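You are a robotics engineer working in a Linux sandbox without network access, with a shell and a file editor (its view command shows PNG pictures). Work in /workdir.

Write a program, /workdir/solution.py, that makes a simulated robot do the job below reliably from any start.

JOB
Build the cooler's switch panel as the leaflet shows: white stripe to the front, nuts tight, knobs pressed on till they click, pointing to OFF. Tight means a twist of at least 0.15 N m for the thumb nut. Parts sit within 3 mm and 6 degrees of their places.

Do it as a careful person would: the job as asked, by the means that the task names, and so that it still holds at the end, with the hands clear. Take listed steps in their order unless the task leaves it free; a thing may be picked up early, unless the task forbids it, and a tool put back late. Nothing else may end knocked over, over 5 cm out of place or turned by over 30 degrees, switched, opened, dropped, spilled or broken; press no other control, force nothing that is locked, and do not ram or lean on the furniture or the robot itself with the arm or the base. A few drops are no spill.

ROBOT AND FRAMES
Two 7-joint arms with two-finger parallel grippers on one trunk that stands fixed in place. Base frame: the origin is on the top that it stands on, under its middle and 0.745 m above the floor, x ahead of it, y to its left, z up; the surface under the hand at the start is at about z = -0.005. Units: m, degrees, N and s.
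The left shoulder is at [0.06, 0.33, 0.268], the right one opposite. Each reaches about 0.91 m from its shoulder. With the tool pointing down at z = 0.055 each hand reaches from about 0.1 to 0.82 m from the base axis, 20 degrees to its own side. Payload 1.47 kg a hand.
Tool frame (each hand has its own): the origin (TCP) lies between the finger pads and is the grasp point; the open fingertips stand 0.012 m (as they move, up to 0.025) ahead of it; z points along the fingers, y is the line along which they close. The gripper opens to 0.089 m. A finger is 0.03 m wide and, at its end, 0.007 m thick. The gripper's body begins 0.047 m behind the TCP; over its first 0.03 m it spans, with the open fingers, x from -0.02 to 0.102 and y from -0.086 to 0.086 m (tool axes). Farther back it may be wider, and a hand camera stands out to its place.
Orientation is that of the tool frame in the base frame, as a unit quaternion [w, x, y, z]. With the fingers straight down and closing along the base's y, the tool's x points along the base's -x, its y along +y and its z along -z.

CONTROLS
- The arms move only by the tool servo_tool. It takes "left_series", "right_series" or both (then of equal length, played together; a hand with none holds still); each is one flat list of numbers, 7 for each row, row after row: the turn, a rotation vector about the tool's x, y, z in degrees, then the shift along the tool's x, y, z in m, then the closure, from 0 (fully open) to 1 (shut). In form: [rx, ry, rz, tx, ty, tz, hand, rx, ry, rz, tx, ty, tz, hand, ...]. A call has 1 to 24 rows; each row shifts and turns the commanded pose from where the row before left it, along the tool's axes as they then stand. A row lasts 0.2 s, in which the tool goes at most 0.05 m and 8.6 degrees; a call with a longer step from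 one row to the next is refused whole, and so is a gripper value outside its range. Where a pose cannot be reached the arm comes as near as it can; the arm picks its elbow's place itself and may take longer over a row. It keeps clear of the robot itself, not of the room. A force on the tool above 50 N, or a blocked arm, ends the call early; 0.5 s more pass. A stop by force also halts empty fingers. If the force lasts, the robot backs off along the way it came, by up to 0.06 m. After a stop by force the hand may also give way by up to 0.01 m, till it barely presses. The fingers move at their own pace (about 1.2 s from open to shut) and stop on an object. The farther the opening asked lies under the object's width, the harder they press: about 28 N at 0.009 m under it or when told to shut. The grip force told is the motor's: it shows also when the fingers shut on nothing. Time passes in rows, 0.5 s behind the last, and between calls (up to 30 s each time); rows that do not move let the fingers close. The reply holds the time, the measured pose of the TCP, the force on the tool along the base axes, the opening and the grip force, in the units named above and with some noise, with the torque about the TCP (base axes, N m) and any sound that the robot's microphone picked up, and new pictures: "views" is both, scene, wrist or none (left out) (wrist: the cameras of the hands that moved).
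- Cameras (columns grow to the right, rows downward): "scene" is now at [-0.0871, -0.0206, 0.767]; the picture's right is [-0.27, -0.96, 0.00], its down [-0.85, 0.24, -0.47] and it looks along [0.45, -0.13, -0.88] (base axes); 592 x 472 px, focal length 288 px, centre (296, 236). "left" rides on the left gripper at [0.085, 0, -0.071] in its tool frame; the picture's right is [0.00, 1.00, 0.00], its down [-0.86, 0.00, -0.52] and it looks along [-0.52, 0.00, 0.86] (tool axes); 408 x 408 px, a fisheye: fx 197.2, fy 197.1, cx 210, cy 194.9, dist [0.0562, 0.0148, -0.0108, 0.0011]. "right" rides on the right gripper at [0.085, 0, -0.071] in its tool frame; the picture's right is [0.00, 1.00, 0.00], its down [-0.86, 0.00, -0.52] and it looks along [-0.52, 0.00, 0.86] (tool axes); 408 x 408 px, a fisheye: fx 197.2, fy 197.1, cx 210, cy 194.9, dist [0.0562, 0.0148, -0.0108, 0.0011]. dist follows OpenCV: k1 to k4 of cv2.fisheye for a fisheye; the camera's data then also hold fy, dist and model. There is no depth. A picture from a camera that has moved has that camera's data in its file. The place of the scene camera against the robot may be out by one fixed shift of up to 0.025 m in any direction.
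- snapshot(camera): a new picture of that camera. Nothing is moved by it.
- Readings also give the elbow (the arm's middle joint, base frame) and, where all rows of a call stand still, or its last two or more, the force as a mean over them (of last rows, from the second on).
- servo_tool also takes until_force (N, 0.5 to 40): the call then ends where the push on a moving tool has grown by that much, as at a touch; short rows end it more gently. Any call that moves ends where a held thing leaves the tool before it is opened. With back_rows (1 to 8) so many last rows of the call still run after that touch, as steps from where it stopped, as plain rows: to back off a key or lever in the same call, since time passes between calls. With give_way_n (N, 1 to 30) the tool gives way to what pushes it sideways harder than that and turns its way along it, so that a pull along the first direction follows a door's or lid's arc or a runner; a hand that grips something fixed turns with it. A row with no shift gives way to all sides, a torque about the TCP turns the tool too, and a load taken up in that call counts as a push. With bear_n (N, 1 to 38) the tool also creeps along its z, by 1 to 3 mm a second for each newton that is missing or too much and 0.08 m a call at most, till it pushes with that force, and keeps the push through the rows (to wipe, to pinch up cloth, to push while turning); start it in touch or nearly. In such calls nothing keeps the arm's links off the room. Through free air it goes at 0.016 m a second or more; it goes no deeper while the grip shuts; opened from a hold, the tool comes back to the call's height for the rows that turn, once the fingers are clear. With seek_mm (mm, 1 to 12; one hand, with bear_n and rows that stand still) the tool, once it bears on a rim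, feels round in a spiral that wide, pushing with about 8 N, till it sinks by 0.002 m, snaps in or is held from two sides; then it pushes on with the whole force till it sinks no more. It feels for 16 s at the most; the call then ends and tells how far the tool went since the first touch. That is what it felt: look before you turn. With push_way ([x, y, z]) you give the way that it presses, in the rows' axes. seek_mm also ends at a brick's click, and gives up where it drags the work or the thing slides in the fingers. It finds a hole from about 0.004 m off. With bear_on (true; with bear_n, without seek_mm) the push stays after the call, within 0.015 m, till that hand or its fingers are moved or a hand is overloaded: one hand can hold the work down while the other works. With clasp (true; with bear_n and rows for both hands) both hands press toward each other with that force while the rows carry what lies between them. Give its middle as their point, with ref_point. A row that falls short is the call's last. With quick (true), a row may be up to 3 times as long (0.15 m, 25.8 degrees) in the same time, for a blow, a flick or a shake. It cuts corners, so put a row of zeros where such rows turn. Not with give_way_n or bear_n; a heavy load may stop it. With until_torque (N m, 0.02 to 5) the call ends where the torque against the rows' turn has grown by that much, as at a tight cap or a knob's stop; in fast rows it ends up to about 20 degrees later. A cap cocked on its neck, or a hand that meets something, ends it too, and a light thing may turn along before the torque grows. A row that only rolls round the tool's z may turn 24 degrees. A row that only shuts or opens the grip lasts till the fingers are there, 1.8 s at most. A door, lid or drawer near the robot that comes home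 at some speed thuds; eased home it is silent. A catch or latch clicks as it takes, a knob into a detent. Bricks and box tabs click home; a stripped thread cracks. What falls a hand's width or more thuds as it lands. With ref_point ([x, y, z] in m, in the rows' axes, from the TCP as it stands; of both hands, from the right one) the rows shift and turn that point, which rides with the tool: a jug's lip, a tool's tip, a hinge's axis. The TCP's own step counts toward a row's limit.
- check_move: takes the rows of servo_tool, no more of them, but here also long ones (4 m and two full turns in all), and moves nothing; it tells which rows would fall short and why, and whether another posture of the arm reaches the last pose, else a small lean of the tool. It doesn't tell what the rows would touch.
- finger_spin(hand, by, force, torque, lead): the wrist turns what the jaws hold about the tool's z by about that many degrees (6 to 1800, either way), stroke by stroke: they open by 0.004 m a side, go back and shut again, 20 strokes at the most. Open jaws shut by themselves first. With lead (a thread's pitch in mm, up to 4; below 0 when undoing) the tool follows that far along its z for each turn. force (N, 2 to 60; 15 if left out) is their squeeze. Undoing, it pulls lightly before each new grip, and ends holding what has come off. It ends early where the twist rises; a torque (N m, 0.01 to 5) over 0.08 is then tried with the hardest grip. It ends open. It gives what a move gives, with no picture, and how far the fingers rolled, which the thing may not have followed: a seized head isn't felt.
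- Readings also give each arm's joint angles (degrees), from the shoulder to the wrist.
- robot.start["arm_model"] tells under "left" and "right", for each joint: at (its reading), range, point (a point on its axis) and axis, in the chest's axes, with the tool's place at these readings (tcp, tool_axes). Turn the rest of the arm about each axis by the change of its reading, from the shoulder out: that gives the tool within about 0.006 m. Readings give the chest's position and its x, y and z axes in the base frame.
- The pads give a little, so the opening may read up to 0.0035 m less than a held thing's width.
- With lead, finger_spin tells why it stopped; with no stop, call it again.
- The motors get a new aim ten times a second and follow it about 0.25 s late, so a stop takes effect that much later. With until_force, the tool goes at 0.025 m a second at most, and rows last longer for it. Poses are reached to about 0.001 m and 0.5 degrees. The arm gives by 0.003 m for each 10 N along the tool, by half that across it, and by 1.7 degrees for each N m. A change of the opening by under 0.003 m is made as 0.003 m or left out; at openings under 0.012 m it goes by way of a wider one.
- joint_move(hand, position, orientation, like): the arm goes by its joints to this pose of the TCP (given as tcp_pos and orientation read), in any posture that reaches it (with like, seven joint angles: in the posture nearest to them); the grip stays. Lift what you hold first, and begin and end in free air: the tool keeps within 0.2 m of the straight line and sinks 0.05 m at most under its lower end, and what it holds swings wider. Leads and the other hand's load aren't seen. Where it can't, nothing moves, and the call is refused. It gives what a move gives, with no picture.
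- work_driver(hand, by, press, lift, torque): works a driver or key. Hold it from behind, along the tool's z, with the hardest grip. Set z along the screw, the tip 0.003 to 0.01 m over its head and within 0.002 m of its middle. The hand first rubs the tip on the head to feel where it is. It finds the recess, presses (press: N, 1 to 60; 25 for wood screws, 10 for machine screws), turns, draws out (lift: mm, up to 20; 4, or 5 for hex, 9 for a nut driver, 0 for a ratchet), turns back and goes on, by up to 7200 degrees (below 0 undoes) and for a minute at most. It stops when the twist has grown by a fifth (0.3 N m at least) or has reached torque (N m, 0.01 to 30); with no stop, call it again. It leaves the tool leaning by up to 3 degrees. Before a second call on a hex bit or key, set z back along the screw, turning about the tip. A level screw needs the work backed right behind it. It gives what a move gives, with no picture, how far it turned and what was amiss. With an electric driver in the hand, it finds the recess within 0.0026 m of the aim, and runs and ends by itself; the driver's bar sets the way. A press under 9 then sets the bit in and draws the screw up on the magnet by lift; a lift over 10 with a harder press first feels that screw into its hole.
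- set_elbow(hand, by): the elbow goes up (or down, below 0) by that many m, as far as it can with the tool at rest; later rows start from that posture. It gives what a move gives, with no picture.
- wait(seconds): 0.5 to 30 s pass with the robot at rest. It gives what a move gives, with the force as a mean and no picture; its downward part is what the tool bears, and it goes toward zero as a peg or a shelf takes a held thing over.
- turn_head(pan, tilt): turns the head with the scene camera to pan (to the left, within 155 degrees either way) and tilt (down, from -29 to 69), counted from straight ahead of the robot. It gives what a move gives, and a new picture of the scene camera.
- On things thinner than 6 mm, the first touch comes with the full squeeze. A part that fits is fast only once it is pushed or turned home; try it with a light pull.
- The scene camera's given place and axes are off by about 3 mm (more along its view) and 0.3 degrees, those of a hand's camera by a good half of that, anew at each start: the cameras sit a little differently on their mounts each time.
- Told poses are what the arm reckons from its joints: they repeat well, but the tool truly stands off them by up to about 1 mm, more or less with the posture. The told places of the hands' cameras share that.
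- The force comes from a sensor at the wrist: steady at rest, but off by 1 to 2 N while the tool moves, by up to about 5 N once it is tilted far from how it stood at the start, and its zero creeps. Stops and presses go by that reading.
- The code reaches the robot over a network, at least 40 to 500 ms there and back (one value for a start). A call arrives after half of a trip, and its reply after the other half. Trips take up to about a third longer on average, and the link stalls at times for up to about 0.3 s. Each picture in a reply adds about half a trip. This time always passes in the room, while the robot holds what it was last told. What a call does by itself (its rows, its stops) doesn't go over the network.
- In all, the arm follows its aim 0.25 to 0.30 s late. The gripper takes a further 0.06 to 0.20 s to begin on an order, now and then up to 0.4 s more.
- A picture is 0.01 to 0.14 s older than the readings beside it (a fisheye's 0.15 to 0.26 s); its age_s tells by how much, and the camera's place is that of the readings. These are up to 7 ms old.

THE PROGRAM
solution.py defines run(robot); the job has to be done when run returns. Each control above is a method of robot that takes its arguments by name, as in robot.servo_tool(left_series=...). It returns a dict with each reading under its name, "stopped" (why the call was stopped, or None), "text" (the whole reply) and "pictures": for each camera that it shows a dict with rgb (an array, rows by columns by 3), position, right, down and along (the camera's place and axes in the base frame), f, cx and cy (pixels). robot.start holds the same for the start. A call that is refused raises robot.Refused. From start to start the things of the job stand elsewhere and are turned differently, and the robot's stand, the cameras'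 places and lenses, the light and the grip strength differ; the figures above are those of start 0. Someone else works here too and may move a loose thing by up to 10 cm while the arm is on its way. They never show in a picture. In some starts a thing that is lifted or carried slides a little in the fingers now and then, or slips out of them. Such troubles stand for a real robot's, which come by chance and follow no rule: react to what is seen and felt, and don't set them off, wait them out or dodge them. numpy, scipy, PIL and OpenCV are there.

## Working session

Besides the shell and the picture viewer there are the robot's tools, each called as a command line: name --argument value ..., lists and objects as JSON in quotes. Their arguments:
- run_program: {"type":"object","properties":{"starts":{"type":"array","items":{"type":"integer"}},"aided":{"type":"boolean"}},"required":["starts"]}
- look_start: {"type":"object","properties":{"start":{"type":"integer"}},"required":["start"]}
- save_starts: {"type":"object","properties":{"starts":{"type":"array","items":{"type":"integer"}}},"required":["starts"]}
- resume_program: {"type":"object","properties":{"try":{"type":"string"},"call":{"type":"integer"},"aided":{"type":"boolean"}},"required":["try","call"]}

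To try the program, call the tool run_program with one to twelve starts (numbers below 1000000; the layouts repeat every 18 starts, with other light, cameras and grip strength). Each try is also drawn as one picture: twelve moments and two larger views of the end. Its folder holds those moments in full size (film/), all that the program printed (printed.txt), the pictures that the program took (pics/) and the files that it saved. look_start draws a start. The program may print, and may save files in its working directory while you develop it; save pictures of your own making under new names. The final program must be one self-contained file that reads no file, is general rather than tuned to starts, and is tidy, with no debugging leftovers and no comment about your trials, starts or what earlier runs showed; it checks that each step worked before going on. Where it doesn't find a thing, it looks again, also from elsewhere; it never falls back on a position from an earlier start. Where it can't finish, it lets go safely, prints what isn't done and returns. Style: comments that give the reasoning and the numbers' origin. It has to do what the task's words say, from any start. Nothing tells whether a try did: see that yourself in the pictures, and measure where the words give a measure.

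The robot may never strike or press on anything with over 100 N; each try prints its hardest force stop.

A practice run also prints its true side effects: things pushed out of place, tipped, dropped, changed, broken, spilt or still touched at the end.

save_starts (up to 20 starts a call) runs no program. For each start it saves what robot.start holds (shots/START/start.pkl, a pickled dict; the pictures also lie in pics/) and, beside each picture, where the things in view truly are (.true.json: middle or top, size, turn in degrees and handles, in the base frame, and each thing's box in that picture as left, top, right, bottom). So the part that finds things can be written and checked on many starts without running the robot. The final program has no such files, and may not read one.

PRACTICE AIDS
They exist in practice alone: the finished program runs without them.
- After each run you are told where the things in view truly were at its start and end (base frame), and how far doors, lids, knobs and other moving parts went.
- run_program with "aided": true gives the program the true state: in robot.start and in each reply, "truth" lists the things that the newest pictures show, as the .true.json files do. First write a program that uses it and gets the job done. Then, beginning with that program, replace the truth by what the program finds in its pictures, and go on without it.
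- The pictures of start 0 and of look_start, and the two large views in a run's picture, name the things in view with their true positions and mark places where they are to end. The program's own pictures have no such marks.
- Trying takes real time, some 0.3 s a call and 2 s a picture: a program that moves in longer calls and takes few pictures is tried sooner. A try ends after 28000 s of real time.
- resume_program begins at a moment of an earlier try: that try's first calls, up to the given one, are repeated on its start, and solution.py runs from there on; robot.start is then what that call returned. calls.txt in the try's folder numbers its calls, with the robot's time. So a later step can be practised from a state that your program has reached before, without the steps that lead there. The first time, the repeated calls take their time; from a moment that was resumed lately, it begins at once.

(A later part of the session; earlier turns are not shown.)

```bash
cd /workdir; cat src/g_survey.py src/h_parts.py src/i_plan.py
```

```text
# ----------------------------------------------------------------------------
# Getting to know the bench
# ----------------------------------------------------------------------------

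def first_look(robot, room):
    """Finds the chassis and the leaflet roughly, before any arm moves."""
    picture = robot.start['pictures']['scene']
    for pan in (0, 35, -35, None):
        views = [room.view(picture)]
        chart = Chart(views, room.height + 0.008, (0.35, 0), (0.42, 0.72))
        # The robot faces the bench, so the chassis's back points more ahead than behind.
        yaw = yaw_of(chart.find(CHASSIS_IN_JIG, range(-180, 0, 5))[1])
        likeness, chassis = chart.find(CHASSIS_IN_JIG, yaw + np.arange(-3, 4))
        chassis[2, 3] = room.height
        leaflet, quality = find_leaflet(views, chassis)
        if likeness > 0.2 and quality > 0.45:
            room.chassis.pose, room.wall.pose, room.leaflet.pose = chassis, chassis, leaflet
            return
        if pan is not None:
            picture = robot.turn_head(pan=pan, tilt=62)['pictures']['scene']
    raise Trouble('the chassis and the leaflet are not to be seen')


def sweep(room, spots, views, count, heights=(0.2, 0.34), sharpness=600):
    """Adds up to count hand views, each time the one that shows most of what is still poorly seen.

    Sharpness is in pixels a metre on the bench, summed over the views as squares.
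    """
    def seen(view):
        scale = view.picture['f'] * (view.eye[2] - room.height) / norm(spots - view.eye) ** 2
        return np.minimum(view.shows(spots, grow=0.012) * (scale / sharpness) ** 2, 0.7)

    offers = []
    for arm in room.arms:
        joints = arm.plain_postures(240, heights, (0, -15, -25))
        offers += [(arm, q, seen(room.view(arm.picture, arm, q))) for q in joints[arm.spare(joints, arm.gap).min(1) > 0.03]]
    known = sum((seen(view) for view in views), np.zeros(len(spots)))
    for _ in range(count):
        gains = [np.sqrt(np.minimum(known + new, 1)).mean() - np.sqrt(np.minimum(known, 1)).mean() for *_, new in offers]
        # Past 80 degrees of its first joint an arm has to thread by the mast.
        effort = [1 + norm((q - arm.joints) * WEIGHTS) / 400 + (q[0] > 80) + (arm.tool[2, 3] > 0.5) for arm, q, _ in offers]
        best = np.argmax(np.divide(gains, effort))
        if gains[best] < 0.005:
            break
        arm, joints, _ = offers.pop(best)
        try:
            arm.travel(joints)
        except NoWay:
            note('noway', arm.side, arm.joints.round(), joints.round())  #D
            continue
        views.append(arm.look())
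        known += seen(views[-1])
        note('sweep', arm.side, gains[best], np.minimum(known, 1).mean())  #D
    return views


def on_bench(room, points, margin=0.015):
    """Whether points are over the bench, by a margin, and within a hand's reach."""
    reach = np.minimum(*[norm((points - at)[..., :2]) for at in SHOULDER.values()])
    return (BENCH.distance(apply(inverse(room.chassis.pose), points)) < -margin) & (reach < 0.85)


def bench_spots(room, centre, radius):
    """A grid over a round piece of the bench."""
    grid = np.mgrid[-1:1:25j, -1:1:25j, 0:1].reshape(3, -1).T
    spots = [*centre[:2], room.height + 0.015] + grid[norm(grid) <= 1] * radius
    return spots[on_bench(room, spots)]


def measure_bench(room, views):
    """Replaces the scene camera's rough places by those from the hands, which also give the height."""
    rough = room.chassis.pose
    chart = Chart(views, room.height + 0.008, rough[:2, 3], (0.24, 0.24))
    chassis = chart.find(CHASSIS_IN_JIG, yaw_of(rough) + np.arange(-6, 6.1, 2))[1]
    chassis[2, 3] = room.height
    room.chassis.pose, quality = refine(views, CHASSIS_IN_JIG, chassis, LEVEL, (4, 3, 2, 2))
    note('chassis', room.chassis.pose, quality)  #D
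    if quality < 0.4:
        raise Trouble('the hand cameras do not find the chassis')
    room.chassis.pose = calibrate(views, room.arms, room.chassis.shape, room.chassis.pose)
    room.chassis.shape, room.wall.pose, room.height = CHASSIS, room.chassis.pose, room.chassis.pose[2, 3]
    leaflet, room.leaflet.pose = shifted(room.leaflet.pose, (room.chassis.pose - rough)[:3, 3]), None
    room.leaflet.pose = refine(views, LEAFLET_FACE, leaflet, reaches=(8, 5, 3, 2))[0]
    note('leaflet', room.leaflet.pose, apart(leaflet, room.leaflet.pose))  #D


# ----------------------------------------------------------------------------
# The parts: how each is found and how it may be held
# ----------------------------------------------------------------------------

# A part that is there scores over the first; other things hardly ever reach the second.
LIKELY, SURE = 0.2, 0.5


# tool is the tool's pose in the part's frame, and width is the part's width between the fingers.
Hold = namedtuple('Hold', 'price tool width')


class Part(Thing):
    """A loose part; its measures are in mm.

    widths maps each yaw of the hand against the part to the part's width there.
    tips are the heights of the fingertips over its foot, the best first, and offsets places along it.
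    period is the turn after which it fits its seat again, and marks tell its front from its back.
    falls are the turns, about its own axis and then about a level one, after which it can lie still.
    """

    def __init__(self, name, kind, widths, tips, period, falls, marks=(), offsets=(0,)):
        # With a shape of its own a part can tell itself from its twins in the backdrop.
        super().__init__(name, Shape(*kind.solids))
        self.widths, self.tips, self.period, self.marks, self.offsets = widths, tips, period, marks, offsets
        self.falls = [turn(0, tilt) @ turn(2, yaw) for yaw, tilt in falls]
        self.kind, self.round = kind, kind.round[0]
        self.seated, self.dropped, self.lost_at = False, False, []
        self.perched = False  # Whether it has fallen on something, so that its pose is known only roughly.

    def lose(self):
        self.lost_at.append(self.pose)
        self.pose = None

    def drop(self):
        self.dropped = True
        self.lose()

    def foot(self, at):
        return apply(at, self.shape.rims()[0])[:, 2].min()

    def lies_flat(self, at, height):
        """Whether at a pose the part rests on a bench of that height alone."""
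        stable = min(norm(rotation[2] - at[2, :3]) for rotation in [np.eye(3)] + self.falls) < 0.02
        return stable and abs(self.foot(at) - height) < 2 * MM

    def lying(self, spot, rotation):
        """The pose in which the part, turned so, rests with its middle over a spot."""
        under = [*(rotation @ self.shape.middle)[:2], (self.shape.rims()[0] @ rotation[2]).min()]
        return pose(spot - under, rotation)

    def holds(self, pitches, edgewise=False):
        """The ways to hold the part as it lies; with edgewise, also those at the very edge of the 30 mm wide fingers."""
        tips = self.tips + (self.tips[-1] + 4,) * self.dropped if upright(self.pose) else (2.5, 5, 8, 12, 18)
        heights = apply(self.pose, self.shape.rims()[0])[:, 2] / MM
        waist = (self.tips[0] * MM + self.shape.high[2]) / 2
        for pitch, (yaw, width), tip, offset in itertools.product(pitches, self.widths.items(), tips, self.offsets):
            x, y, z = self.pose[:3, :3] @ turn(2, yaw)[:, 1]
            axes = downward(np.degrees(np.arctan2(-x, y)), pitch)
            # A leaning finger dips one corner.  As a rule that corner is drawn in towards the
            # part's middle, so that the finger's end crosses the middle at most 3 mm higher.
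            end = axes[:, 0] * np.copysign(1, axes[2, 0])
            usual = 3 / max(end[2], 0.2)
            for corner in [usual] + [c for c in (5.5, 24.5) if edgewise and abs(c - usual) > 5]:
                height = heights.min() + max(tip + min(corner, usual) * end[2], 2.5 + corner * end[2])
                middle = [*apply(self.pose, [offset * MM, 0, waist])[:2], height * MM]
                tool = inverse(self.pose) @ pose(middle + (15 - corner) * MM * end - fingertip(width * MM) * axes[:, 2], axes)
                clear = (self.shape.distance(apply(tool, HAND[:, 1:4] * MM)) > HAND[:, 4] * MM).all()
                if abs(z) < 0.1 and clear and height < heights.max() - 5.5:
                    price = 3 * abs(pitch) + 30 * tips.index(tip) + 2 * abs(offset) + 50 * (corner != usual)
                    yield Hold(price, tool, width * MM)

    def scored(self, views, rough, spread=ON_BENCH):
        """A score from 0 to 1 and the pose whose outline fits the edges next to a rough pose."""
        if self.round and lean_of(rough) < 1:
            spread = spread[:5] + (0,)
        at, quality = refine(views, self.shape, rough, spread, (3, 2, 2))
        # The capacitor has next to no colour of its own, so good edges alone will do for it.
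        return quality * max(resemblance(views, self.shape, at), quality * (self.kind is CAPACITOR)), at

    def turned(self, at, rotation):
        """A pose turned about the part's middle."""
        pivot = pose(apply(at, self.shape.middle))
        return pivot @ pose(rotation=rotation) @ inverse(pivot) @ at

    def fit(self, views, rough, spread):
        """Like scored, from a pose that may be 18 mm off and turned any way round."""
        half = self.period // 2 if upright(rough) else 180
        yaws = [0] if self.round and upright(rough) else range(-7, 8) if self.kind is PLATE else range(-half, half, 15)
        gains, poses = aim(views, self.shape, [self.turned(rough, turn(2, yaw)) for yaw in yaws], 0.018)
        crests = [i for i in np.argsort(-gains) if gains[i] >= max(gains[i - 1], np.roll(gains, -1)[i])]
        best = max((self.scored(views, at, spread) for at in [rough] + [poses[i] for i in crests[:4]]), key=first)
        if LIKELY / 3 < best[0] < SURE:
            # Faint colours aim poorly, so the edges get a chance from some places nearby.
            best = max(best, *(self.scored(views, shifted(best[1], 4 * MM * way), spread) for way in HEXAGON), key=first)
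        return best

    def askew(self, views, best):
        """Tilts a fit in steps of 20 degrees for as long as its score grows."""
        while True:
            tilts = Rotation.from_rotvec(20 * HEXAGON, degrees=True).as_matrix()
            better = max((self.scored(views, self.turned(best[1], tilt), FREE) for tilt in tilts), key=first)
            if better[0] < best[0] + 0.03:
                return best
            best = better

    def recognise(self, views, rough, perched=False):
        """Like fit, but a part that has been dropped may lie on any side, and its marks tell which way round it is."""
        spot = np.append(apply(rough, self.shape.middle)[:2], self.foot(rough))
        others = [self.lying(spot, rotation) for rotation in [np.eye(3)] + self.falls
                  if self.dropped and norm(rotation[2] - rough[2, :3]) > 0.1]
        fits = [self.fit(views, start, LEVEL if perched else ON_BENCH) for start in [rough] + others]
        if perched:
            fits = [self.askew(views, fit) if fit[0] > LIKELY / 2 else fit for fit in fits]
        score, at = max(fits, key=first)
        return score, self.oriented(views, at)

    def oriented(self, views, at):
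        """Of the poses with the same outline, the one whose marks the views bear out; unturned if they show none."""
        turns = [np.eye(3)]
        if self.kind is KNOB:
            # On its side it rests on one of its flats.
            turns = [turn(2, yaw) @ turn(0, over) for over in (0, 180) for yaw in range(0, 360, 8 if abs(at[2, 2]) > 0.5 else 30)]
        elif self.marks and upright(at):
            turns.append(turn(2, 180))
        pivot = self.shape.middle * UP
        poses = [at @ pose(pivot - rotation @ pivot, rotation) for rotation in turns]
        at = max(poses, key=lambda p: sum(mark_evidence(views, self.shape, p, *mark) for mark in self.marks))
        for _ in range(2 * (self.kind is KNOB and upright(at))):
            at = at @ pose(yaw=pointer_error(views, self.shape, at))
        return at


def all_parts():
    def all_round(width, start=0):
        return dict.fromkeys(range(start, 360, 30), width)

    sides, over = [(0, 90), (90, 90), (270, 90)], [(0, 180)]
    # The fingertips stay over the 8 mm high frames and rings, and over the feet of lamp and fuse holder.
    # A switch on its back is propped up by its terminals; lamp and fuse holder lie on their feet's rims.
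    parts = [Part(colour + ' switch', switch_shape(colour), {0: 26, 90: 30, 180: 26, 270: 30}, (10,), 360,
                  sides + [(180, 117)], [('brass', 'bench')]) for colour in ('yellow', 'black', 'blue')]
    parts += [Part('fuse holder', FUSE, all_round(13), (15.5,), 30, [(0, 98)]),
              Part('pilot lamp', LAMP, all_round(12), (15,), 30, [(0, 97)]),
              Part('capacitor', CAPACITOR, {0: 36, 90: 18, 180: 36, 270: 18}, (12,), 180, sides[:2]),
              Part('face plate', PLATE, {0: 58, 180: 58}, (9, 14), 360, [], [('white', 'navy')], (0, 30, -30, 60, -60))]
    parts += [Part('thumb nut', NUT, all_round(22), (4,), 30, [(0, 90)] + over) for _ in range(2)]
    # A knob has twelve flats.  Taken by its corners it would turn in the fingers.
    return parts + [Part('pointer knob', KNOB, all_round(38, 15), (3.5, 8), 360, [(15, 90)], [('red', 'white'), ('hole', 'white')])
                    for _ in range(3)]


def peaks(layer, where):
    """The cells of a layer's local maxima, the highest first."""
    cells = np.argwhere((layer == cv2.dilate(layer, np.ones((5, 5)))) & (layer > 0.15) & where)
    return sorted(map(tuple, cells), key=lambda cell: -layer[cell])


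def dark_spots(views, height, centre, span):
    """The capacitor's top is as grey as the bench: it shows by its dark, colourless sides alone."""
    chart = Chart(views, height + 0.006, centre, (span, span))
    dark = np.clip(-chart.tints[..., 0], 0, 0.3) * (norm(chart.tints[..., 1:]) < 0.1)
    return 10 * (blurred(dark, 4) - blurred(dark, 10)) * np.minimum(chart.weight / 400 ** 2, 1)


def nearest(views, place):
    """The five nearest views of a place."""
    shown = [view for view in views if view.shows(place[None] + 0.016 * UP)[0]]
    return sorted(shown, key=lambda view: norm(view.eye - place))[:5] or views[-1:]


def stand_outs(views, part, poses, count):
    """The few poses, each within 40 mm of a given one, at which a part best explains what differs from the backdrop."""
    aims = sorted((aim(nearest(views, at[:3, 3]), part.shape, [at], 0.04) for at in poses), key=lambda found: -found[0][0])
    return [at for (gain,), (at,) in aims[:count] if gain > 0]


def find_parts(room, views, wanted, centre, span):
    """Gives a pose to each wanted part that the views show within span of centre."""
    chart = Chart(views, room.height + 0.016, centre, (span, span))
    ground = chart.points(np.stack(np.indices(chart.weight.shape), -1)) - 0.016 * UP
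    free = (chart.weight > 1) & on_bench(room, ground)
    for thing in room.body + room.things():
        free &= thing.gap(ground + 3 * MM * UP, 0.006, 0) > 0
    dark = np.any([footplate.gap(ground, 0.01, 0) < 0 for footplate in room.footplates], 0)
    corners = [pose([*(footplate.middle[:2] + (x, y)), room.height]) for footplate in room.footplates
               for x in (-0.07, 0.07) for y in (-0.06, 0, 0.06)]
    corners = [at for at in corners if np.abs(at[:2, 3] - centre[:2]).max() < span]

    def hints(part):
        """Rough poses that are worth a fit."""
        if part.kind is PLATE:
            yield shifted(chart.find(PLATE, range(0, 180, 4), free, rim=10)[1], -0.016 * UP)
        else:
            layer = dark_spots(views, room.height, centre, span) if part.kind is CAPACITOR else chart.likeness(part.shape)
            # The footplates' dark corners look like dark parts, and must not crowd out the other hints.
            yield from (pose(ground[cell]) for cell in peaks(layer, free & ~dark)[:6] + peaks(layer, free & dark)[:3])
            yield from stand_outs(views, part, corners, 2)
        if part.dropped:
            # It may lie on the chassis, on its frames, on the switches or on the plate.
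            places = [[x, 0, z] for x in np.linspace(-0.13, 0.13, 5) for z in (0.011, 0.018, 0.027, 0.037, 0.05)]
            yaw = yaw_of(part.lost_at[-1])
            yield from stand_outs(views, part, [pose(place, yaw=yaw) for place in apply(room.chassis.pose, places)], 3)

    for part in sorted(wanted, key=lambda p: (p.kind is CAPACITOR, -p.shape.size)):
        best = LIKELY
        for rough in hints(part):
            score, at = part.recognise(nearest(views, rough[:3, 3]), rough, not part.lies_flat(rough, room.height))
            # A place where the part has been missed before may hold a mere look-alike.
            score -= 0.1 * sum(apart(at, lost)[0] < 0.025 for lost in part.lost_at)
            rim = apply(at, part.shape.rims()[0])
            if min(thing.gap(rim, 0).min() for thing in room.body + room.things(part)) > -5 * MM: note('cand', part.name, score, at, true_of(part, at))  #D
            if score > best and min(thing.gap(rim, 0).min() for thing in room.body + room.things(part)) > -5 * MM:
                best, part.pose, part.perched = score, at, not part.lies_flat(at, room.height)
            if best > SURE:
                break
        if part.pose is not None:
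            free &= part.gap(ground, 0.008, 0) > 0
            note('found', part.name, best, part.pose, true_of(part, part.pose))  #D


# ----------------------------------------------------------------------------
# Planning: which hand takes a part, how, and whether it has to be set down on the way
# ----------------------------------------------------------------------------

# A hand at a part whose pose is at.  Its joints are those of the hand hovering over it.
Grasp = namedtuple('Grasp', 'price arm hold at opening joints')
Plan = namedtuple('Plan', 'price start end final')
LET_GO = 8 * MM  # How far the fingers open past a part to release it.
PITCHES = (0, 15, -15, 27, -27)  # Near a pillar a hand has to lean.


def hover_over(room, tool, way=UP):
    """The pose along a way from tool at which a held part clears the 55 mm studs."""
    return shifted(tool, max(room.height + 0.12 - tool[2, 3], 0.06) * way / way[2])


def way_in(tool):
    """The line on which a hand comes to a part: along the fingers, but no flatter than 45 degrees."""
    x, y, z = -tool[:3, 2]
    return np.array([x, y, max(z, np.hypot(x, y))])


def cheapest(options):
    return min(filter(None, options), key=first, default=None)


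class Planner:
    """Prices the ways of moving one part.  A price counts roughly in degrees of wrist travel."""

    def __init__(self, room, part):
        self.room, self.part, self.known = room, part, {}

    def reach(self, arm, tool, gap, way, mate):
        """The price of working at a tool pose and the posture for hovering over it, or None.

        mate is the grasp at the other end of the carry, if that is known.
        """
        wrist = mate and flipped(mate.joints)
        key = (arm, gap, wrist, *np.round([*way, *tool.flat], 4))
            self.known[key] = self.work_out(arm, tool, hover_over(self.room, tool, way), gap, wrist)

    def work_out(self, arm, tool, hover, gap, wrist):
        joints = postures(arm.side, tool)
        if not len(joints):
            return None
        balls = np.concatenate([HAND, finger_balls(gap)])
        centres = np.array([apply(m, balls[:, 1:4] * MM) for m in np.linspace(tool, hover, 5)])
        gaps = self.room.gaps(centres, balls[:, 4] * MM, self.part).min(0)
        if gaps.min() < 0:
            return None
        fixed = 5000 * np.clip(0.01 - gaps[1:], 0, None).sum()
        for mishap in self.room.mishaps:
            distance, angle = apart(mishap.at @ mishap.hold.tool, tool)
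            fixed += (mishap.arm is arm and distance < 0.03) * (30 + 120 * (angle < 10))
        # Behind the mast is hard to get to.
        x, y, _ = hover[:3, 3] - SHOULDER[arm.side]
        fixed += 100 * (np.degrees(np.arctan2(y, x)) * SENSE[arm.side][0] > 115)
        # Plain postures are best: the arm in one plane and off its joints' ends.
        price = np.abs(joints) @ [0, 0, 0.6, 0, 1, 0, 0.1] + 4 * np.clip(25 - slack(joints), 0, None)
        # Flipping the wrist during a carry would swing the part sideways by 45 degrees or more.
        price += 100 * flipped(joints) if wrist is None else 600 * (flipped(joints) != wrist)
        for batch in np.array_split(np.argsort(price), len(joints) // 24 + 1):
            spare = arm.spare(joints[batch], gap, self.part)
            prices = fixed + price[batch] + 1500 * np.clip(0.02 - spare[:, -7:], 0, None).sum(1)
            for k in [k for k in np.argsort(prices) if spare[k].min() >= 0][:3]:
                high = arm.slid_posture(joints[batch[k]], hover, gap, self.part)
                if high is not None:
                    return prices[k], high
        return None

    def start(self, arm, hold, at, mate=None):
        """The grasp that takes the part from a pose, or None."""
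        tool = at @ hold.tool
        for extra, opening in ((0, hold.width + 2 * LET_GO), (40, hold.width + LET_GO)):
            found = self.reach(arm, tool, opening, way_in(tool), mate)
            if found:
                return Grasp(hold.price + extra + found[0], arm, hold, at, opening, found[1])
        return None

    def end(self, arm, hold, at, mate=None):
        """The grasp that leaves the part at a pose, or None."""
        found = self.reach(arm, at @ hold.tool, hold.width + LET_GO, UP, mate)
        return found and Grasp(found[0], arm, hold, at, hold.width + LET_GO, found[1])

    def starts(self, at, pitches, edgewise=False):
        """The few best grasps of each arm for taking the part from a pose."""
        holds = list(self.part.holds(pitches, edgewise))
        found = [[self.start(arm, hold, at) for hold in holds] for arm in self.room.arms]
        return [grasp for grasps in found for grasp in sorted(filter(None, grasps), key=first)[:3]]

    @staticmethod
    def join(start, end, final=False):
        return start and end and Plan(start.price + end.price + 0.2 * norm((end.joints - start.joints) * WEIGHTS), start, end, final)

    def resting_places(self, rotation):
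        """Lists of poses, turned all round, at free spots of the bench; first those that suit both arms."""
        room, rim = self.room, self.part.shape.rims()[0][::4]
        spots = bench_spots(room, room.chassis.middle, 0.5)
        spots = spots[on_bench(room, spots, 0.12) & (spots[:, 0] > 0.1)] * [1, 1, 0] + room.height * UP
        obstacles = room.body + room.footplates + room.things(self.part)
        free = np.min([thing.gap(spots + 0.01 * UP, 0, 0.2) for thing in obstacles], 0)
        stretch = [np.abs(norm((spots - at)[:, :2]) - 0.42) for at in SHOULDER.values()]
        price = np.max(stretch, 0) + np.min(stretch, 0) - 4 * np.minimum(free, 0.1)
        for _ in range(8):
            spot = spots[price.argmin()]
            price[norm(spots - spot) < 0.1] += 1
            poses = [self.part.lying(spot, turn(2, yaw) @ rotation) for yaw in range(0, 360, 30)]
            yield [at for at in poses if min(thing.gap(apply(at, rim), 0).min() for thing in obstacles) > 0.025]

    def put_by(self, start, rotation):
        """The plan that leaves the part, turned so, anywhere on the bench; as low as the fingers allow."""
        def plans():
            for poses in self.resting_places(rotation):
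                for at in poses[:1]:
                    low = apply(at @ start.hold.tool, finger_balls(start.hold.width)[:, 1:4] * MM)[:, 2].min()
                    poses = [shifted(at, max(self.room.height + 2 * MM - low, 0) * UP) for at in poses]
                yield cheapest(self.join(start, self.end(start.arm, start.hold, at, start)) for at in poses)

        return cheapest(itertools.islice(filter(None, plans()), 2))

    def aside(self):
        """The plan that moves the part, as it lies, to a free spot of the bench."""
        at = self.part.pose
        return next(filter(None, (self.put_by(start, at[:3, :3]) for start in sorted(self.starts(at, PITCHES, True), key=first))), None)

    def to_feet(self, at):
        """The plan that tips a fallen part up by about a quarter turn: the hand leans one way, then the other.

        It can lean by 65 degrees with its camera on top, and by 35 with its camera underneath.
        """
        angle = 90 if lean_of(at) > 150 else min(lean_of(at), 100)
        plans = []
        for pitch, sense in ((35, 1), (30, 1), (35 - angle, -1), (30 - angle, -1)):
            for start in self.starts(at, [pitch]):
                tipped = at @ start.hold.tool @ pose(rotation=turn(1, sense * angle)) @ inverse(start.hold.tool)
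                if lean_of(tipped) < lean_of(at) - 80:
                    plans.append((start.price, start, tipped[:3, :3]))
        return next(filter(None, (self.put_by(start, rotation) for _, start, rotation in sorted(plans, key=first))), None)

    def to_seat(self, ends, at):
        """The cheapest plan from a pose to one of some grasps, which are sorted by price."""
        best = None
        for end in ends:
            if best and end.price + end.hold.price > best.price:
                break
            best = cheapest([best, self.join(self.start(end.arm, end.hold, at, end), end, True)])
        return best

    def plan(self, seat, pitches):
        """The next move on the part's way to its seat, or None."""
        part, onward = self.part, self.to_feet
        if part.perched:
            return self.aside()
        if upright(part.pose):
            seats = [seat @ pose(yaw=yaw) for yaw in range(0, 360, part.period)]
            ends = filter(None, itertools.starmap(self.end, itertools.product(self.room.arms, part.holds(pitches), seats)))
            # At the seat an awkward hold counts twice.
            onward = partial(self.to_seat, sorted((end._replace(price=end.price + end.hold.price) for end in ends), key=first))
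        plans = [onward(part.pose)]
        if not plans[0] or plans[0].price > (300 if plans[0].final else 450):
            starts = self.starts(part.pose, [0])
            if not starts or cheapest(starts).price > 150:
                starts = self.starts(part.pose, [0, 15, -15, 27, -27, 37, -39, -50], True)
            for poses in self.resting_places(part.pose[:3, :3]):
                alike = part.period == 30 and upright(part.pose)
                for group in [poses] if alike else zip(poses):
                    leg = cheapest(self.join(s, self.end(s.arm, s.hold, at, s)) for s in starts for at in group)
                    rest = leg and onward(leg.end.at)
                    if rest:
                        plans.append(leg._replace(price=leg.price + rest.price + 150))
                if len(plans) > 3:
                    break
        return cheapest(plans)
```

```bash
cd /workdir; cat src/j_work.py; cat dev/devwrap.py; cat dev/drop.py
```

```text
# ----------------------------------------------------------------------------
# Taking, carrying and setting in
# ----------------------------------------------------------------------------

def search(room, wanted, centre, radius, count):
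    """Looks for some parts within a radius of a place, from up to count new points of view."""
    views = sweep(room, bench_spots(room, centre, radius), [], count, (0.14, 0.28), 1300)
    keep('search', part=wanted[0].name, views=views, at=pose(centre), radius=radius, height=room.height, wall=room.wall.pose)  #D
    find_parts(room, views, wanted, centre, radius + 0.04)


def find_again(room, part):
    """Looks for a part where it was last seen, and then over more and more of the bench."""
    everywhere = room.chassis.middle, 0.7, 14
    near = [(at[:3, 3], radius, count) for at in part.lost_at[-1:] for radius, count in ((0.14, 4), (0.3, 7))]
    for place in near + [everywhere] * 2:
        search(room, [part], *place)
        if part.pose is not None:
            return
    raise Unfinished(f'the {part.name} is nowhere to be found within reach')


def measure_part(arm, part):
    """Measures the part under a hovering hand.  False if it is no longer as it was."""
    views = arm.study(part.middle)
    if part.perched:
        score, at = part.scored(views, part.pose)  # Two views don't tell anew how it lies.
    else:
        score, at = part.recognise(views, part.pose)
        at = refine(views, part.shape, at, (0.01, 0.01, 0.0005 * (len(views) - 1), 0, 0, 0.3 * (not part.round)), (2, 1.5))[0]
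    distance, angle = apart(at, part.pose)
    note('measure', part.name, len(views), score, 0, at, distance * 1000, angle, true_of(part, at))  #D
    keep('measure', part=part.name, views=views, at=at, prior=part.pose)  #D
    if score < LIKELY * 0.75:  # At a known place less will do.
        part.lose()
        return False
    part.pose = at
    return distance < 0.01 and angle < 12


def approach(part, grasp):
    """Brings a hand over a part and measures it.  False if it is no longer as it was."""
    arm, arm.room.doing = grasp.arm, grasp
    arm.grip(grasp.opening)
    arm.travel(grasp.joints)
    return measure_part(arm, part)


def get_down(arm, part, tool):
    """Brings the open fingers gently round a part."""
    touched = arm.slide(tool, 0.005, until_force=4)['stopped']
    if apart(arm.tool, tool)[0] > 3 * MM:
        note('short', touched, (inverse(tool) @ arm.tool)[:3, 3] * 1000, arm.joints, true_of(part, part.pose))  #D
        raise Trouble(f'the hand does not get down to the {part.name}')
    if touched:
        arm.shift(3 * MM * UP)  # The fingers touch bottom, and will reach 2 mm farther as they shut.


def shut_on(arm, part, width):
    arm.grip(0)
    if abs(arm.gap - width) > (width / 2 if part.perched or not upright(part.pose) else 2 * MM):
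        raise Trouble(f'the fingers shut to {arm.gap / MM:.0f} mm, which is not the width of the {part.name}')


def take(part, grasp):
    arm, tool = grasp.arm, part.pose @ grasp.hold.tool
    hover = hover_over(arm.room, tool, way_in(tool))
    arm.slide(hover)
    try:
        get_down(arm, part, tool)
        shut_on(arm, part, grasp.hold.width)
        note('grip', part.name, arm.gap, (inverse(tool) @ arm.tool)[:3, 3] * 1000, arm.force)  #D
        # The fingers centre the part and square it up; along them it stays where it was seen.
        arm.load, arm.in_hand = part, inverse(grasp.hold.tool)
        arm.grasp = grasp._replace(hold=grasp.hold._replace(width=min(grasp.hold.width, arm.gap)))
        arm.in_hand[::2, 3] = (inverse(arm.tool) @ part.pose)[::2, 3]
    finally:
        if not arm.load:
            arm.grip(grasp.opening)
        arm.shift((hover - arm.tool)[:3, 3])


def measure_seat(arm, seat):
    """The seat's pose as the hovering hand sees it, which takes in that arm's own errors."""
    chassis = arm.room.chassis
    views = arm.study(apply(chassis.pose, seat.place + seat.entry * UP))
    keep('seat', part=seat.name, views=views, at=chassis.pose, place=seat.place)  #D
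    if seat.pin:
        expected = chassis.pose @ pose(seat.place)
        at, quality = refine(views, seat.pin, expected, (0.002, 0.002, 0, 0, 0, 0), (4, 2, 1.5))
        note('pin', len(views), quality, (inverse(chassis.pose) @ at)[:3, 3] * 1000)  #D
        return at if quality > 0.25 else expected
    at, quality = refine(views, CHASSIS, chassis.pose, LEVEL, (4, 2, 1.5))
    note('seat', len(views), quality, inverse(chassis.pose) @ at)  #D
    if quality < 0.35:
        raise Trouble(f'the {arm.side} hand does not see the seat')
    chassis.pose = at
    return at @ pose(seat.place)


def lower(arm, goal, entry, enough, feel=False):
    """Lowers the held part from over the height of its first possible touch to within enough of goal."""
    target = goal @ inverse(arm.in_hand)
    # On the way down the joints' friction carries the hand 0.4 mm outward.
    inward = unit((SHOULDER[arm.side] - target[:3, 3]) * [1, 1, 0])
    high = shifted(target, (entry + 4 * MM) * UP + 0.4 * MM * inward)
    arm.slide(shifted(target, (arm.tool - target)[2, 3] * UP))
    if not arm.can_slide(target):
        raise NoWay(f'the {arm.side} hand cannot get down with the {arm.load.name}')
    arm.settle(high)
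    note('settled', (inverse(high) @ arm.tool)[:3, 3] * 1000, apart(high, arm.tool)[1], yaw_of(inverse(high) @ arm.tool))  #D

    def short():
        return (arm.tool - target)[2, 3]

    for force, step in ((3, 2 * MM), (8, 0.7 * MM)):
        if short() > enough:
            arm.shift(-(short() + 4 * MM) * UP, step, until_force=force)
            note('touch', force, (arm.tool - target)[:3, 3] * 1000, arm.force, true_of(arm.load, arm.load.pose))  #D
    if feel and short() > enough:
        reply = arm.servo([STILL] * 3, bear_n=8, seek_mm=2.5, push_way=(-arm.tool[2, :3]).tolist())
        note('seek', (arm.tool - target)[:3, 3] * 1000, arm.force, reply['stopped'], true_of(arm.load, arm.load.pose))  #D
    if short() > enough:
        keep('stuck', part=arm.load.name, views=[arm.look()], at=arm.load.pose)  #D
        raise Trouble(f'the {arm.load.name} stops {short() / MM:.0f} mm too high')


def release(arm):
    arm.load = None
    arm.grip(arm.gap + LET_GO)
    arm.shift((hover_over(arm.room, arm.tool) - arm.tool)[:3, 3])


def check_seated(arm, part):
    """Looks whether a part has stayed where it was let go, and the right way round."""
    goal, views = part.pose, arm.study(part.middle)
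    # A part that is there scores 0.6 or more, the grey capacitor half of that.
    needed = LIKELY if part.kind is CAPACITOR else 2 * LIKELY
    note('sits', part.name, resemblance(views, part.shape, goal), yaw_of(inverse(goal) @ part.oriented(views, goal)), true_of(part, goal))  #D
    keep('sits', part=part.name, views=views, at=goal, prior=goal)  #D
    if resemblance(views, part.shape, goal) < needed:
        views = sweep(arm.room, bench_spots(arm.room, part.middle, 0.05), [], 3, (0.14, 0.2), 1300)
        if resemblance(views, part.shape, goal) < needed:
            part.drop()
            raise Trouble(f'the {part.name} is not seen to sit in its place')
    part.pose = part.oriented(views, goal)
    if apart(part.pose, goal)[1] > 20:
        raise Trouble(f'the {part.name} is turned by {apart(part.pose, goal)[1]:.0f} degrees in its place')


def set_down(grasp):
    """Leaves the held part on the bench."""
    arm, arm.room.doing = grasp.arm, grasp
    part, at = arm.load, grasp.at
    arm.travel(grasp.joints)
    # A part that has slid in the fingers may hang up to 10 mm lower than it was taken.
    lower(arm, at, 12 * MM, 10 * MM)
    spot = [*apply(at, part.shape.middle)[:2], arm.room.height]
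    part.pose = part.lying(np.array(spot), turn(2, yaw_of(at)) if upright(at) else at[:3, :3])
    part.perched = False
    release(arm)


def free_hands(room):
    """After trouble: lifts the hands, and puts what they still hold on the bench."""
    for arm in room.arms:
        if arm.closure == 1 and not arm.load:
            arm.grip(arm.gap + LET_GO)
        if arm.tool[2, 3] < room.height + 0.11:
            arm.shift((hover_over(room, arm.tool) - arm.tool)[:3, 3], 0.01)
        if arm.load:
            plan = Planner(room, arm.load).put_by(arm.grasp._replace(joints=arm.joints), arm.grasp.at[:3, :3])
            set_down(plan.end if plan else arm.grasp)


def next_move(room, seat):
    """The part to move next for the sake of a seat, and the plan for that."""
    loose = [part for part in room.parts if not part.seated]
    fitting = [part for part in loose if part.name == seat.name]
    if all(part.pose is None for part in fitting):
        find_again(room, fitting[0])
    for part in fitting:
        if part.pose is None and part.dropped:  # It may lie in the way of its twins.
            find_again(room, part)
    found = [part for part in fitting if part.pose is not None]
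    found = [part for part in found if part.perched] or found
    plans = {part: Planner(room, part).plan(room.chassis.pose @ pose(seat.place), seat.pitches) for part in found}
    if not any(plans.values()):
        # It may be hemmed in by another loose part.
        plans = {part: Planner(room, part).aside() for part in loose
                 if part not in found and part.pose is not None and part.gap(found[0].middle[None], 0.04) < 0}
    if not any(plans.values()):
        for part in found:
            part.lose()
        raise Trouble(f'no hand can bring what looks like the {seat.name} to its seat')
    return min(((part, plan) for part, plan in plans.items() if plan), key=lambda move: move[1].price)


def fill(room, seat):
    """One go at filling a seat.  Gives the part once it is in; None if it has only come nearer."""
    part, plan = next_move(room, seat)
    at = room.chassis.pose @ pose(seat.place)
    arm = plan.start.arm
    note('PLAN', part.name, arm.side, plan.price, plan.final, plan.start.hold.tool, plan.start.joints.round(), plan.end.joints.round())  #D
    if part.kind is PLATE and plan.final:
        # The plate will hide the chassis from the camera, so the empty hand measures beforehand.
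        room.doing = plan.end
        arm.travel(plan.end.joints)
        goal = measure_seat(arm, seat)
    if not approach(part, plan.start):
        return None
    take(part, plan.start)
    if not plan.final:
        return set_down(plan.end)
    room.doing, room.heard = plan.end, ''
    arm.travel(plan.end.joints)
    if part.kind is not PLATE:
        goal = measure_seat(arm, seat)
    goal = goal @ inverse(at) @ plan.end.at
    lower(arm, goal, seat.entry, seat.enough, True)
    part.pose = shifted(goal, max((part.pose - goal)[2, 3], 0) * UP)
    release(arm)
    check_seated(arm, part)
    part.seated, part.dropped = True, False
    return part


# ----------------------------------------------------------------------------
# Making fast
# ----------------------------------------------------------------------------

def come_to(room, part, holds):
    """Brings the handiest hand over a seated part: gives that arm and its tool's pose at the part."""
    planner = Planner(room, part)
    grasps = filter(None, (planner.end(arm, hold, part.pose) for arm in room.arms for hold in holds))
    grasp = min(grasps, key=lambda g: g.price + g.hold.price + norm((g.joints - g.arm.joints) * WEIGHTS), default=None)
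    if not grasp:
        raise Unfinished(f'no hand gets at the {part.name}')
    if not approach(part, grasp):
        part.pose = grasp.at
        raise Trouble(f'the {grasp.arm.side} hand does not see the {part.name} in its place')
    tool = part.pose @ grasp.hold.tool
    grasp.arm.slide(hover_over(room, tool))
    return grasp.arm, tool


def tighten(room, nut):
    """Runs a nut down its stud stroke by stroke, till the wrist feels it tight."""
    holds = list(nut.holds([0]))
    width = holds[0].width
    opening = width + LET_GO
    arm, tool = come_to(room, nut, holds)
    # With the tips 6.5 mm over the 37 mm high plate, the pads cover the nut's rim all the way down.
    tool[2, 3] = room.chassis.pose[2, 3] + 43.5 * MM + fingertip(opening)
    get_down(arm, nut, tool)
    rolls = np.arange(-180, 181, 5)
    joints = arm.joints + np.outer(rolls, np.eye(7)[6] * SENSE[arm.side])
    barred = rolls[(arm.spare(joints, opening, nut).min(1) < 0) | (np.abs(joints[:, 6]) > 160)]
    end = max(barred[barred > 0].min(initial=185) - 5, 0)
    stroke = min(end - barred[barred < 0].max(initial=-185) - 5, 180)
    note('stroke', end, stroke, arm.joints)  #D
    if stroke < 30:
        raise NoWay(f'the {arm.side} hand has no room to turn the nut')
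    halfway = arm.tool @ pose(yaw=end - stroke / 2)

    def ahead():
        return stroke / 2 - yaw_of(inverse(halfway) @ arm.tool)

    snug, zeros = False, []
    for _ in range(3600 // stroke):  # The nut has about six turns to go.
        arm.roll(ahead() - stroke)
        zeros.append(arm.twist)
        shut_on(arm, nut, width)
        snug, twists = arm.roll(ahead(), 3 if snug else 10, until_torque=0.1)['stopped'], [0]
        note('turn', arm.twist, arm.force, arm.tool, arm.gap, snug)  #D
        while snug and ahead() > 0:
            # The twist grows by 0.02 N m a step and reads 0.03 off, so twice 0.21 is surely over 0.15.
            arm.roll(2.5)
            twists.append(arm.twist - np.mean(zeros))
            note('  tight', twists[-1], arm.tool, true_of(nut, nut.pose))  #D
            if min(twists[-2:]) > 0.21:
                release(arm)
                nut.pose[2, 3] = room.chassis.pose[2, 3] + 37 * MM
                return nut
        arm.grip(opening)
    raise Trouble('the nut does not get tight')


def click(room, knob):
    """Presses on a knob's top with the shut fingers till it is heard to snap on."""
    if 'snap' in room.heard:
        return knob
    holds = []
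    for yaw, pitch in itertools.product(range(15, 360, 30), PITCHES):
        axes = downward(yaw, pitch)
        lowest = fingertip(0) * axes[:, 2] - np.sign(axes[2, 0].round(3)) * 15 * MM * axes[:, 0]
        holds.append(Hold(6 * abs(pitch), pose(knob.shape.high * UP - lowest, axes), 0))
    arm, tool = come_to(room, knob, holds)
    arm.grip(0)
    if not arm.slide(shifted(tool, -6 * MM * UP), 0.003, until_force=3)['stopped']:
        raise Trouble('the fingers do not meet the knob')
    zero, top, pressed = arm.force, arm.tool[2, 3], np.zeros(3)
    note('top', (arm.tool - tool)[:3, 3] * 1000)  #D
    while 'snap' not in room.heard and (arm.force - zero)[2] < 40 and top - arm.tool[2, 3] < 4 * MM:
        # The arm gives 0.3 mm a newton along the tool and half that across: 4 N more, and none sideways.
        step = np.append((arm.force - zero)[:2] * 0.15 * MM, -1.2 * MM)
        arm.shift(step)
        pressed += step
        note('press', room.heard, arm.force - zero, (top - arm.tool[2, 3]) * 1000)  #D
    # The arm is eased off the way that it was tensed, or it would drag the knob round.
    arm.shift(-pressed, 0.004)
    arm.shift((hover_over(room, arm.tool) - arm.tool)[:3, 3])
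    knob.pose = knob.oriented(arm.study(knob.middle), knob.pose)
    note('clicked', yaw_of(inverse(room.chassis.pose) @ knob.pose), true_of(knob, knob.pose))  #D
    if 'snap' not in room.heard:
        raise Trouble('the knob does not click')
    return knob


def point_to_off(room, knob):
    """Turns a knob back to OFF, towards the plate's back, if it is seen off by half of the 6 degrees allowed."""
    def error():
        return yaw_of(inverse(room.chassis.pose) @ knob.pose)

    if abs(error()) < 3:
        return knob
    holds = list(knob.holds(PITCHES))
    arm, tool = come_to(room, knob, holds)
    get_down(arm, knob, tool)
    shut_on(arm, knob, holds[0].width)
    goal = knob.pose @ pose(yaw=-error())
    arm.slide(goal @ inverse(knob.pose) @ arm.tool)
    note('twisted', error(), arm.twist, arm.force, room.heard)  #D
    release(arm)
    knob.pose = knob.oriented(arm.study(knob.middle), goal)
    note('pointed', error(), true_of(knob, knob.pose))  #D
    return None


# ----------------------------------------------------------------------------
# The job
# ----------------------------------------------------------------------------

# place is the part's foot on the chassis.  It can first touch at entry over that, and is in once within enough.
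Seat = namedtuple('Seat', 'name place entry enough pitches pin finish')


def leaflet_steps():
    """The seats in the leaflet's order."""
    def seat(name, x, z, entry, enough, pitches=PITCHES, pin=None, finish=()):
        return Seat(name, np.array([x, 0, z]) * MM, entry * MM, enough * MM, pitches, pin, finish)

    return [seat('yellow switch', 72, 11, 8, 3), seat('black switch', 0, 11, 8, 3), seat('blue switch', -72, 11, 8, 3),
            seat('fuse holder', 36, 11, 8, 3), seat('pilot lamp', -36, 11, 8, 3), seat('capacitor', -110, 11, 9, 3),
            seat('face plate', 0, 11, 28, 2.5),
            *[seat('thumb nut', x, 37, 18, 9, (0,), STUD, [tighten]) for x in (-137, 137)],
            *[seat('pointer knob', x, 40, 11, 3, PITCHES, SHAFT, [point_to_off, click, point_to_off]) for x in (-72, 0, 72)]]


def persist(room, step, *arguments):
    """Goes at a step till it gives a result.  What went wrong is tried in another way the next time."""
    for _ in range(40):
        try:
            free_hands(room)
            room.doing = None
            result = step(room, *arguments)
            if result:
                return result
        except Trouble as trouble:
            print(f'Trying again: {trouble}.')
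            if room.doing and not isinstance(trouble, Slip):
                room.mishaps.append(room.doing)
    raise Unfinished('forty goes did not do it')


def survey(robot, room):
    first_look(robot, room)
    views = [room.view(arm.picture, arm) for arm in room.arms]
    for arm in room.arms:
        arm.shift(max(0.35 - arm.tool[2, 3], 0) * UP, 0.04)
    sweep(room, bench_spots(room, room.chassis.middle, 0.5), views, 10)
    measure_bench(room, views)
    find_parts(room, views, room.parts, room.chassis.middle, 0.66)
    missing = [part for part in room.parts if part.pose is None]
    if missing:
        search(room, missing, room.chassis.middle, 0.6, 12)


def run(robot):
    room, steps = Room(robot), leaflet_steps()
    try:
        survey(robot, room)
        while steps:
            part = persist(room, fill, steps[0])
            for step in steps[0].finish:
                persist(room, step, part)
            del steps[0]
        print('The panel is built.')
    except (Trouble, Unfinished) as reason:
        print(f'Stopped, because {reason}.  Not done: {", ".join(seat.name for seat in steps)}.')
    with suppress(Trouble):
        free_hands(room)
        for arm in room.arms:
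            arm.withdraw(arm.other.joints[None])


# ---- development harness (not part of the final program)
import pickle, time, traceback
_LOG=[];_T0=time.time();_NOW=[0.0];_TRUTH={}
def note(*a):
    def f(x):
        if isinstance(x,np.ndarray) and x.shape==(4,4): return f'<{(x[:3,3]*1000).round(1)} y{yaw_of(x):.1f} l{lean_of(x):.1f}>'
        if isinstance(x,(float,np.floating)): return f'{x:.4g}'
        if isinstance(x,np.ndarray): return np.array2string(x,precision=4,suppress_small=True,max_line_width=300)
        if isinstance(x,(list,tuple)): return '('+' '.join(f(i) for i in x)+')'
        return str(x)
    _NOTES.write(f'[{_NOW[0]:.0f}/{time.time()-_T0:.0f}#{len(_LOG)}] '+' '.join(f(x) for x in a)+'\n');_NOTES.flush()
_KEEP=[]
def keep(tag,views,**k):
    _KEEP.append(dict(tag=tag,call=len(_LOG),views=[dict(picture=v.picture,camera=v.camera,centres=v.centres,radii=v.radii,screens=[(t.name,t.shape.solids,t.pose) for t in v.screens],neighbours=[(t.name,t.pose) for t in v.neighbours]) for v in views],**k))
def true_of(part,at):
    for _,_,r in _LOG[::-1]:
        if r.get('truth'):
            c=[t for t in r['truth'] if t['name']==part.name]
            if not c: return 'T?'
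            t=min(c,key=lambda t:norm(t['centre']-at[:3,3]));d=(t['centre']-apply(at,part.shape.middle))*1000
            return f"T[{d[0]:.1f} {d[1]:.1f} {1000*(t['foot_top_z'][0]-at[2,3]):.1f} y{wrap(t['yaw']-yaw_of(at)):.1f} l{t.get('tilt')}]"
    return ''
class _Spy:
    def __init__(s,r): s.r=r;s.start=r.start;s.Refused=r.Refused
    def __getattr__(s,n):
        def call(**k):
            try: r=getattr(s.r,n)(**k)
            except s.r.Refused as e: note('REFUSAL',n,str(e).replace('\n',' ')[:400]);raise
            _NOW[0]=r.get('time',_NOW[0]);_LOG.append((n,k,r));return r
        return call
_run=run;_print=print
def print(*a): _print(*a);note('PRINT',*a)
def run(robot):
    global _NOTES
    _NOTES=open('notes.txt','w');_LOG.append(('start',{},robot.start))
    try: _run(_Spy(robot))
    except Exception: print(traceback.format_exc()[-1200:])
    note('end cpu',time.process_time());pickle.dump((_LOG,_KEEP),open('log.pkl','wb'))
def print(*a):
    note('PRINT',*a)
    if not str(a[0]).startswith('Trying'): _print(*[str(x)[:1300].split('Not done')[0] for x in a])


# ---- development only: let go of parts on purpose to practise the recovery
_lower=lower;_DR={};_take=take;_pto=point_to_off
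def _init(room):
    if not _DR:
        _DR['rng']=rng=np.random.default_rng(int(abs(room.chassis.pose[0,3])*1e7));o=[room.parts[i] for i in rng.permutation(12)]
        _DR['todo']=[p for p in o[:NDROP] if p.kind is not PLATE];_DR['bench']=o[NDROP:NDROP+NBENCH];_DR['knobs']=[5,-5,0]
def _letgo(arm):
    part=arm.load;note('LETGO',part.name,arm.tool);arm.load=None
    arm.grip(arm.gap+0.006);arm.servo([STILL]*3);arm.grip(0);part.drop();raise Slip(f'(test) {part.name}')
def take(part,grasp):
    _take(part,grasp);arm=grasp.arm;_init(arm.room)
    if part in _DR['bench']:
        _DR['bench'].remove(part);t=nudged(arm.tool,np.r_[0,0,0.03,_DR['rng'].normal(size=2)*0.25*(part.kind is not PLATE),0])
        if arm.slid_posture(arm.joints,t,arm.gap) is not None and arm.can_slide(t): arm.slide(t)
        _letgo(arm)
def point_to_off(room,knob):
    if len(_DR['knobs'])==2 and 'snap' not in room.heard: return knob
    return _pto(room,knob)
def lower(arm,goal,entry,enough,feel=False):
    room=arm.room
    if feel and arm.load in _DR['todo']:
        rng=_DR['rng'];_DR['todo'].remove(arm.load)
        t=shifted(arm.tool,room.chassis.pose[:3,:3]@(rng.normal(size=3)*[0.025,0.012,0]*rng.choice([0.15,1,1])))
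        if arm.slid_posture(arm.joints,t,arm.gap) is not None and arm.can_slide(t): arm.slide(t)
        _letgo(arm)
    if feel and arm.load.kind is KNOB and _DR['knobs']: goal=goal@pose(yaw=_DR['knobs'].pop(0))
    return _lower(arm,goal,entry,enough,feel)
NDROP=2;NBENCH=3
```

```bash
cd /workdir; for r in runs/022_*; do echo "== $r $(tail -1 $r/notes.txt)"; grep PRINT $r/notes.txt | grep -v '(test)' | sed -E 's/^\[[0-9]+\/[0-9]+#[0-9]+\] PRINT //; s/Trying again: //' | cut -c1-110 | sort | uniq -c | sort -rn | head -8; done
```

```text
== runs/022_start80 [3947/4199#1898] end cpu 735.8
      7 no hand can bring what looks like the capacitor to its seat.
      3 the pointer knob slipped out of the fingers.
      3 the left arm has no clear way.
      3 the hand does not get down to the capacitor.
      3 the fuse holder slipped out of the fingers.
      2 no hand can bring what looks like the pointer knob to its seat.
      1 the thumb nut slipped out of the fingers.
      1 the right arm has no clear way.
== runs/022_start81 [2133/2964#1157] end cpu 457.2
      1 the thumb nut slipped out of the fingers.
      1 no hand can bring what looks like the pointer knob to its seat.
      1 The panel is built.
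== runs/022_start82 [2581/3371#1287] end cpu 510.8
      3 the left arm refuses the move.
      1 the thumb nut slipped out of the fingers.
      1 the pointer knob slipped out of the fingers.
      1 the fingers shut to 0 mm, which is not the width of the black switch.
      1 the blue switch slipped out of the fingers.
      1 The panel is built.
== runs/022_start83 [2072/2560#1119] end cpu 322.3
      1 the fingers shut to 0 mm, which is not the width of the pilot lamp.
      1 the black switch stops 7 mm too high.
      1 no hand can bring what looks like the capacitor to its seat.
      1 The panel is built.
== runs/022_start84 [2073/2777#1051] end cpu 373.1
      2 the right hand does not reach far enough.
      2 the arms are in each other's way.
      1 the pointer knob slipped out of the fingers.
      1 the fingers shut to 0 mm, which is not the width of the black switch.
      1 the black switch slipped out of the fingers.
      1 The panel is built.
== runs/022_start85 [2554/3214#1179] end cpu 467.7
      3 the fingers shut to 60 mm, which is not the width of the face plate.
      2 the fingers shut to 61 mm, which is not the width of the face plate.
      1 the fingers shut to 62 mm, which is not the width of the face plate.
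      1 the fingers shut to 0 mm, which is not the width of the yellow switch.
      1 The panel is built.
== runs/022_start86 [2218/2892#1207] end cpu 441.5
      5 no hand can bring what looks like the capacitor to its seat.
      3 the hand does not get down to the yellow switch.
      1 the fingers shut to 0 mm, which is not the width of the yellow switch.
      1 no hand can bring what looks like the pointer knob to its seat.
      1 The panel is built.
== runs/022_start87 [1706/2475#811] end cpu 521
      4 no hand can bring what looks like the thumb nut to its seat.
      1 Stopped, because the thumb nut is nowhere to be found within reach.  Not done: thumb nut, pointer knob, pointe
== runs/022_start88 [1464/1846#899] end cpu 183.8
      1 the fuse holder slipped out of the fingers.
      1 the fingers shut to 0 mm, which is not the width of the black switch.
      1 The panel is built.
== runs/022_start89 [2463/3369#1050] end cpu 904.6
      9 no hand can bring what looks like the thumb nut to its seat.
      3 the hand does not get down to the thumb nut.
      1 Stopped, because the thumb nut is nowhere to be found within reach.  Not done: thumb nut, pointer knob, pointe
== runs/022_start90 [1902/2487#1024] end cpu 294.8
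      1 The panel is built.
== runs/022_start91 [3195/3592#1560] end cpu 619.9
      2 the left arm has no clear way.
      1 the fingers shut to 0 mm, which is not the width of the fuse holder.
      1 no hand can bring what looks like the fuse holder to its seat.
      1 The panel is built.
```

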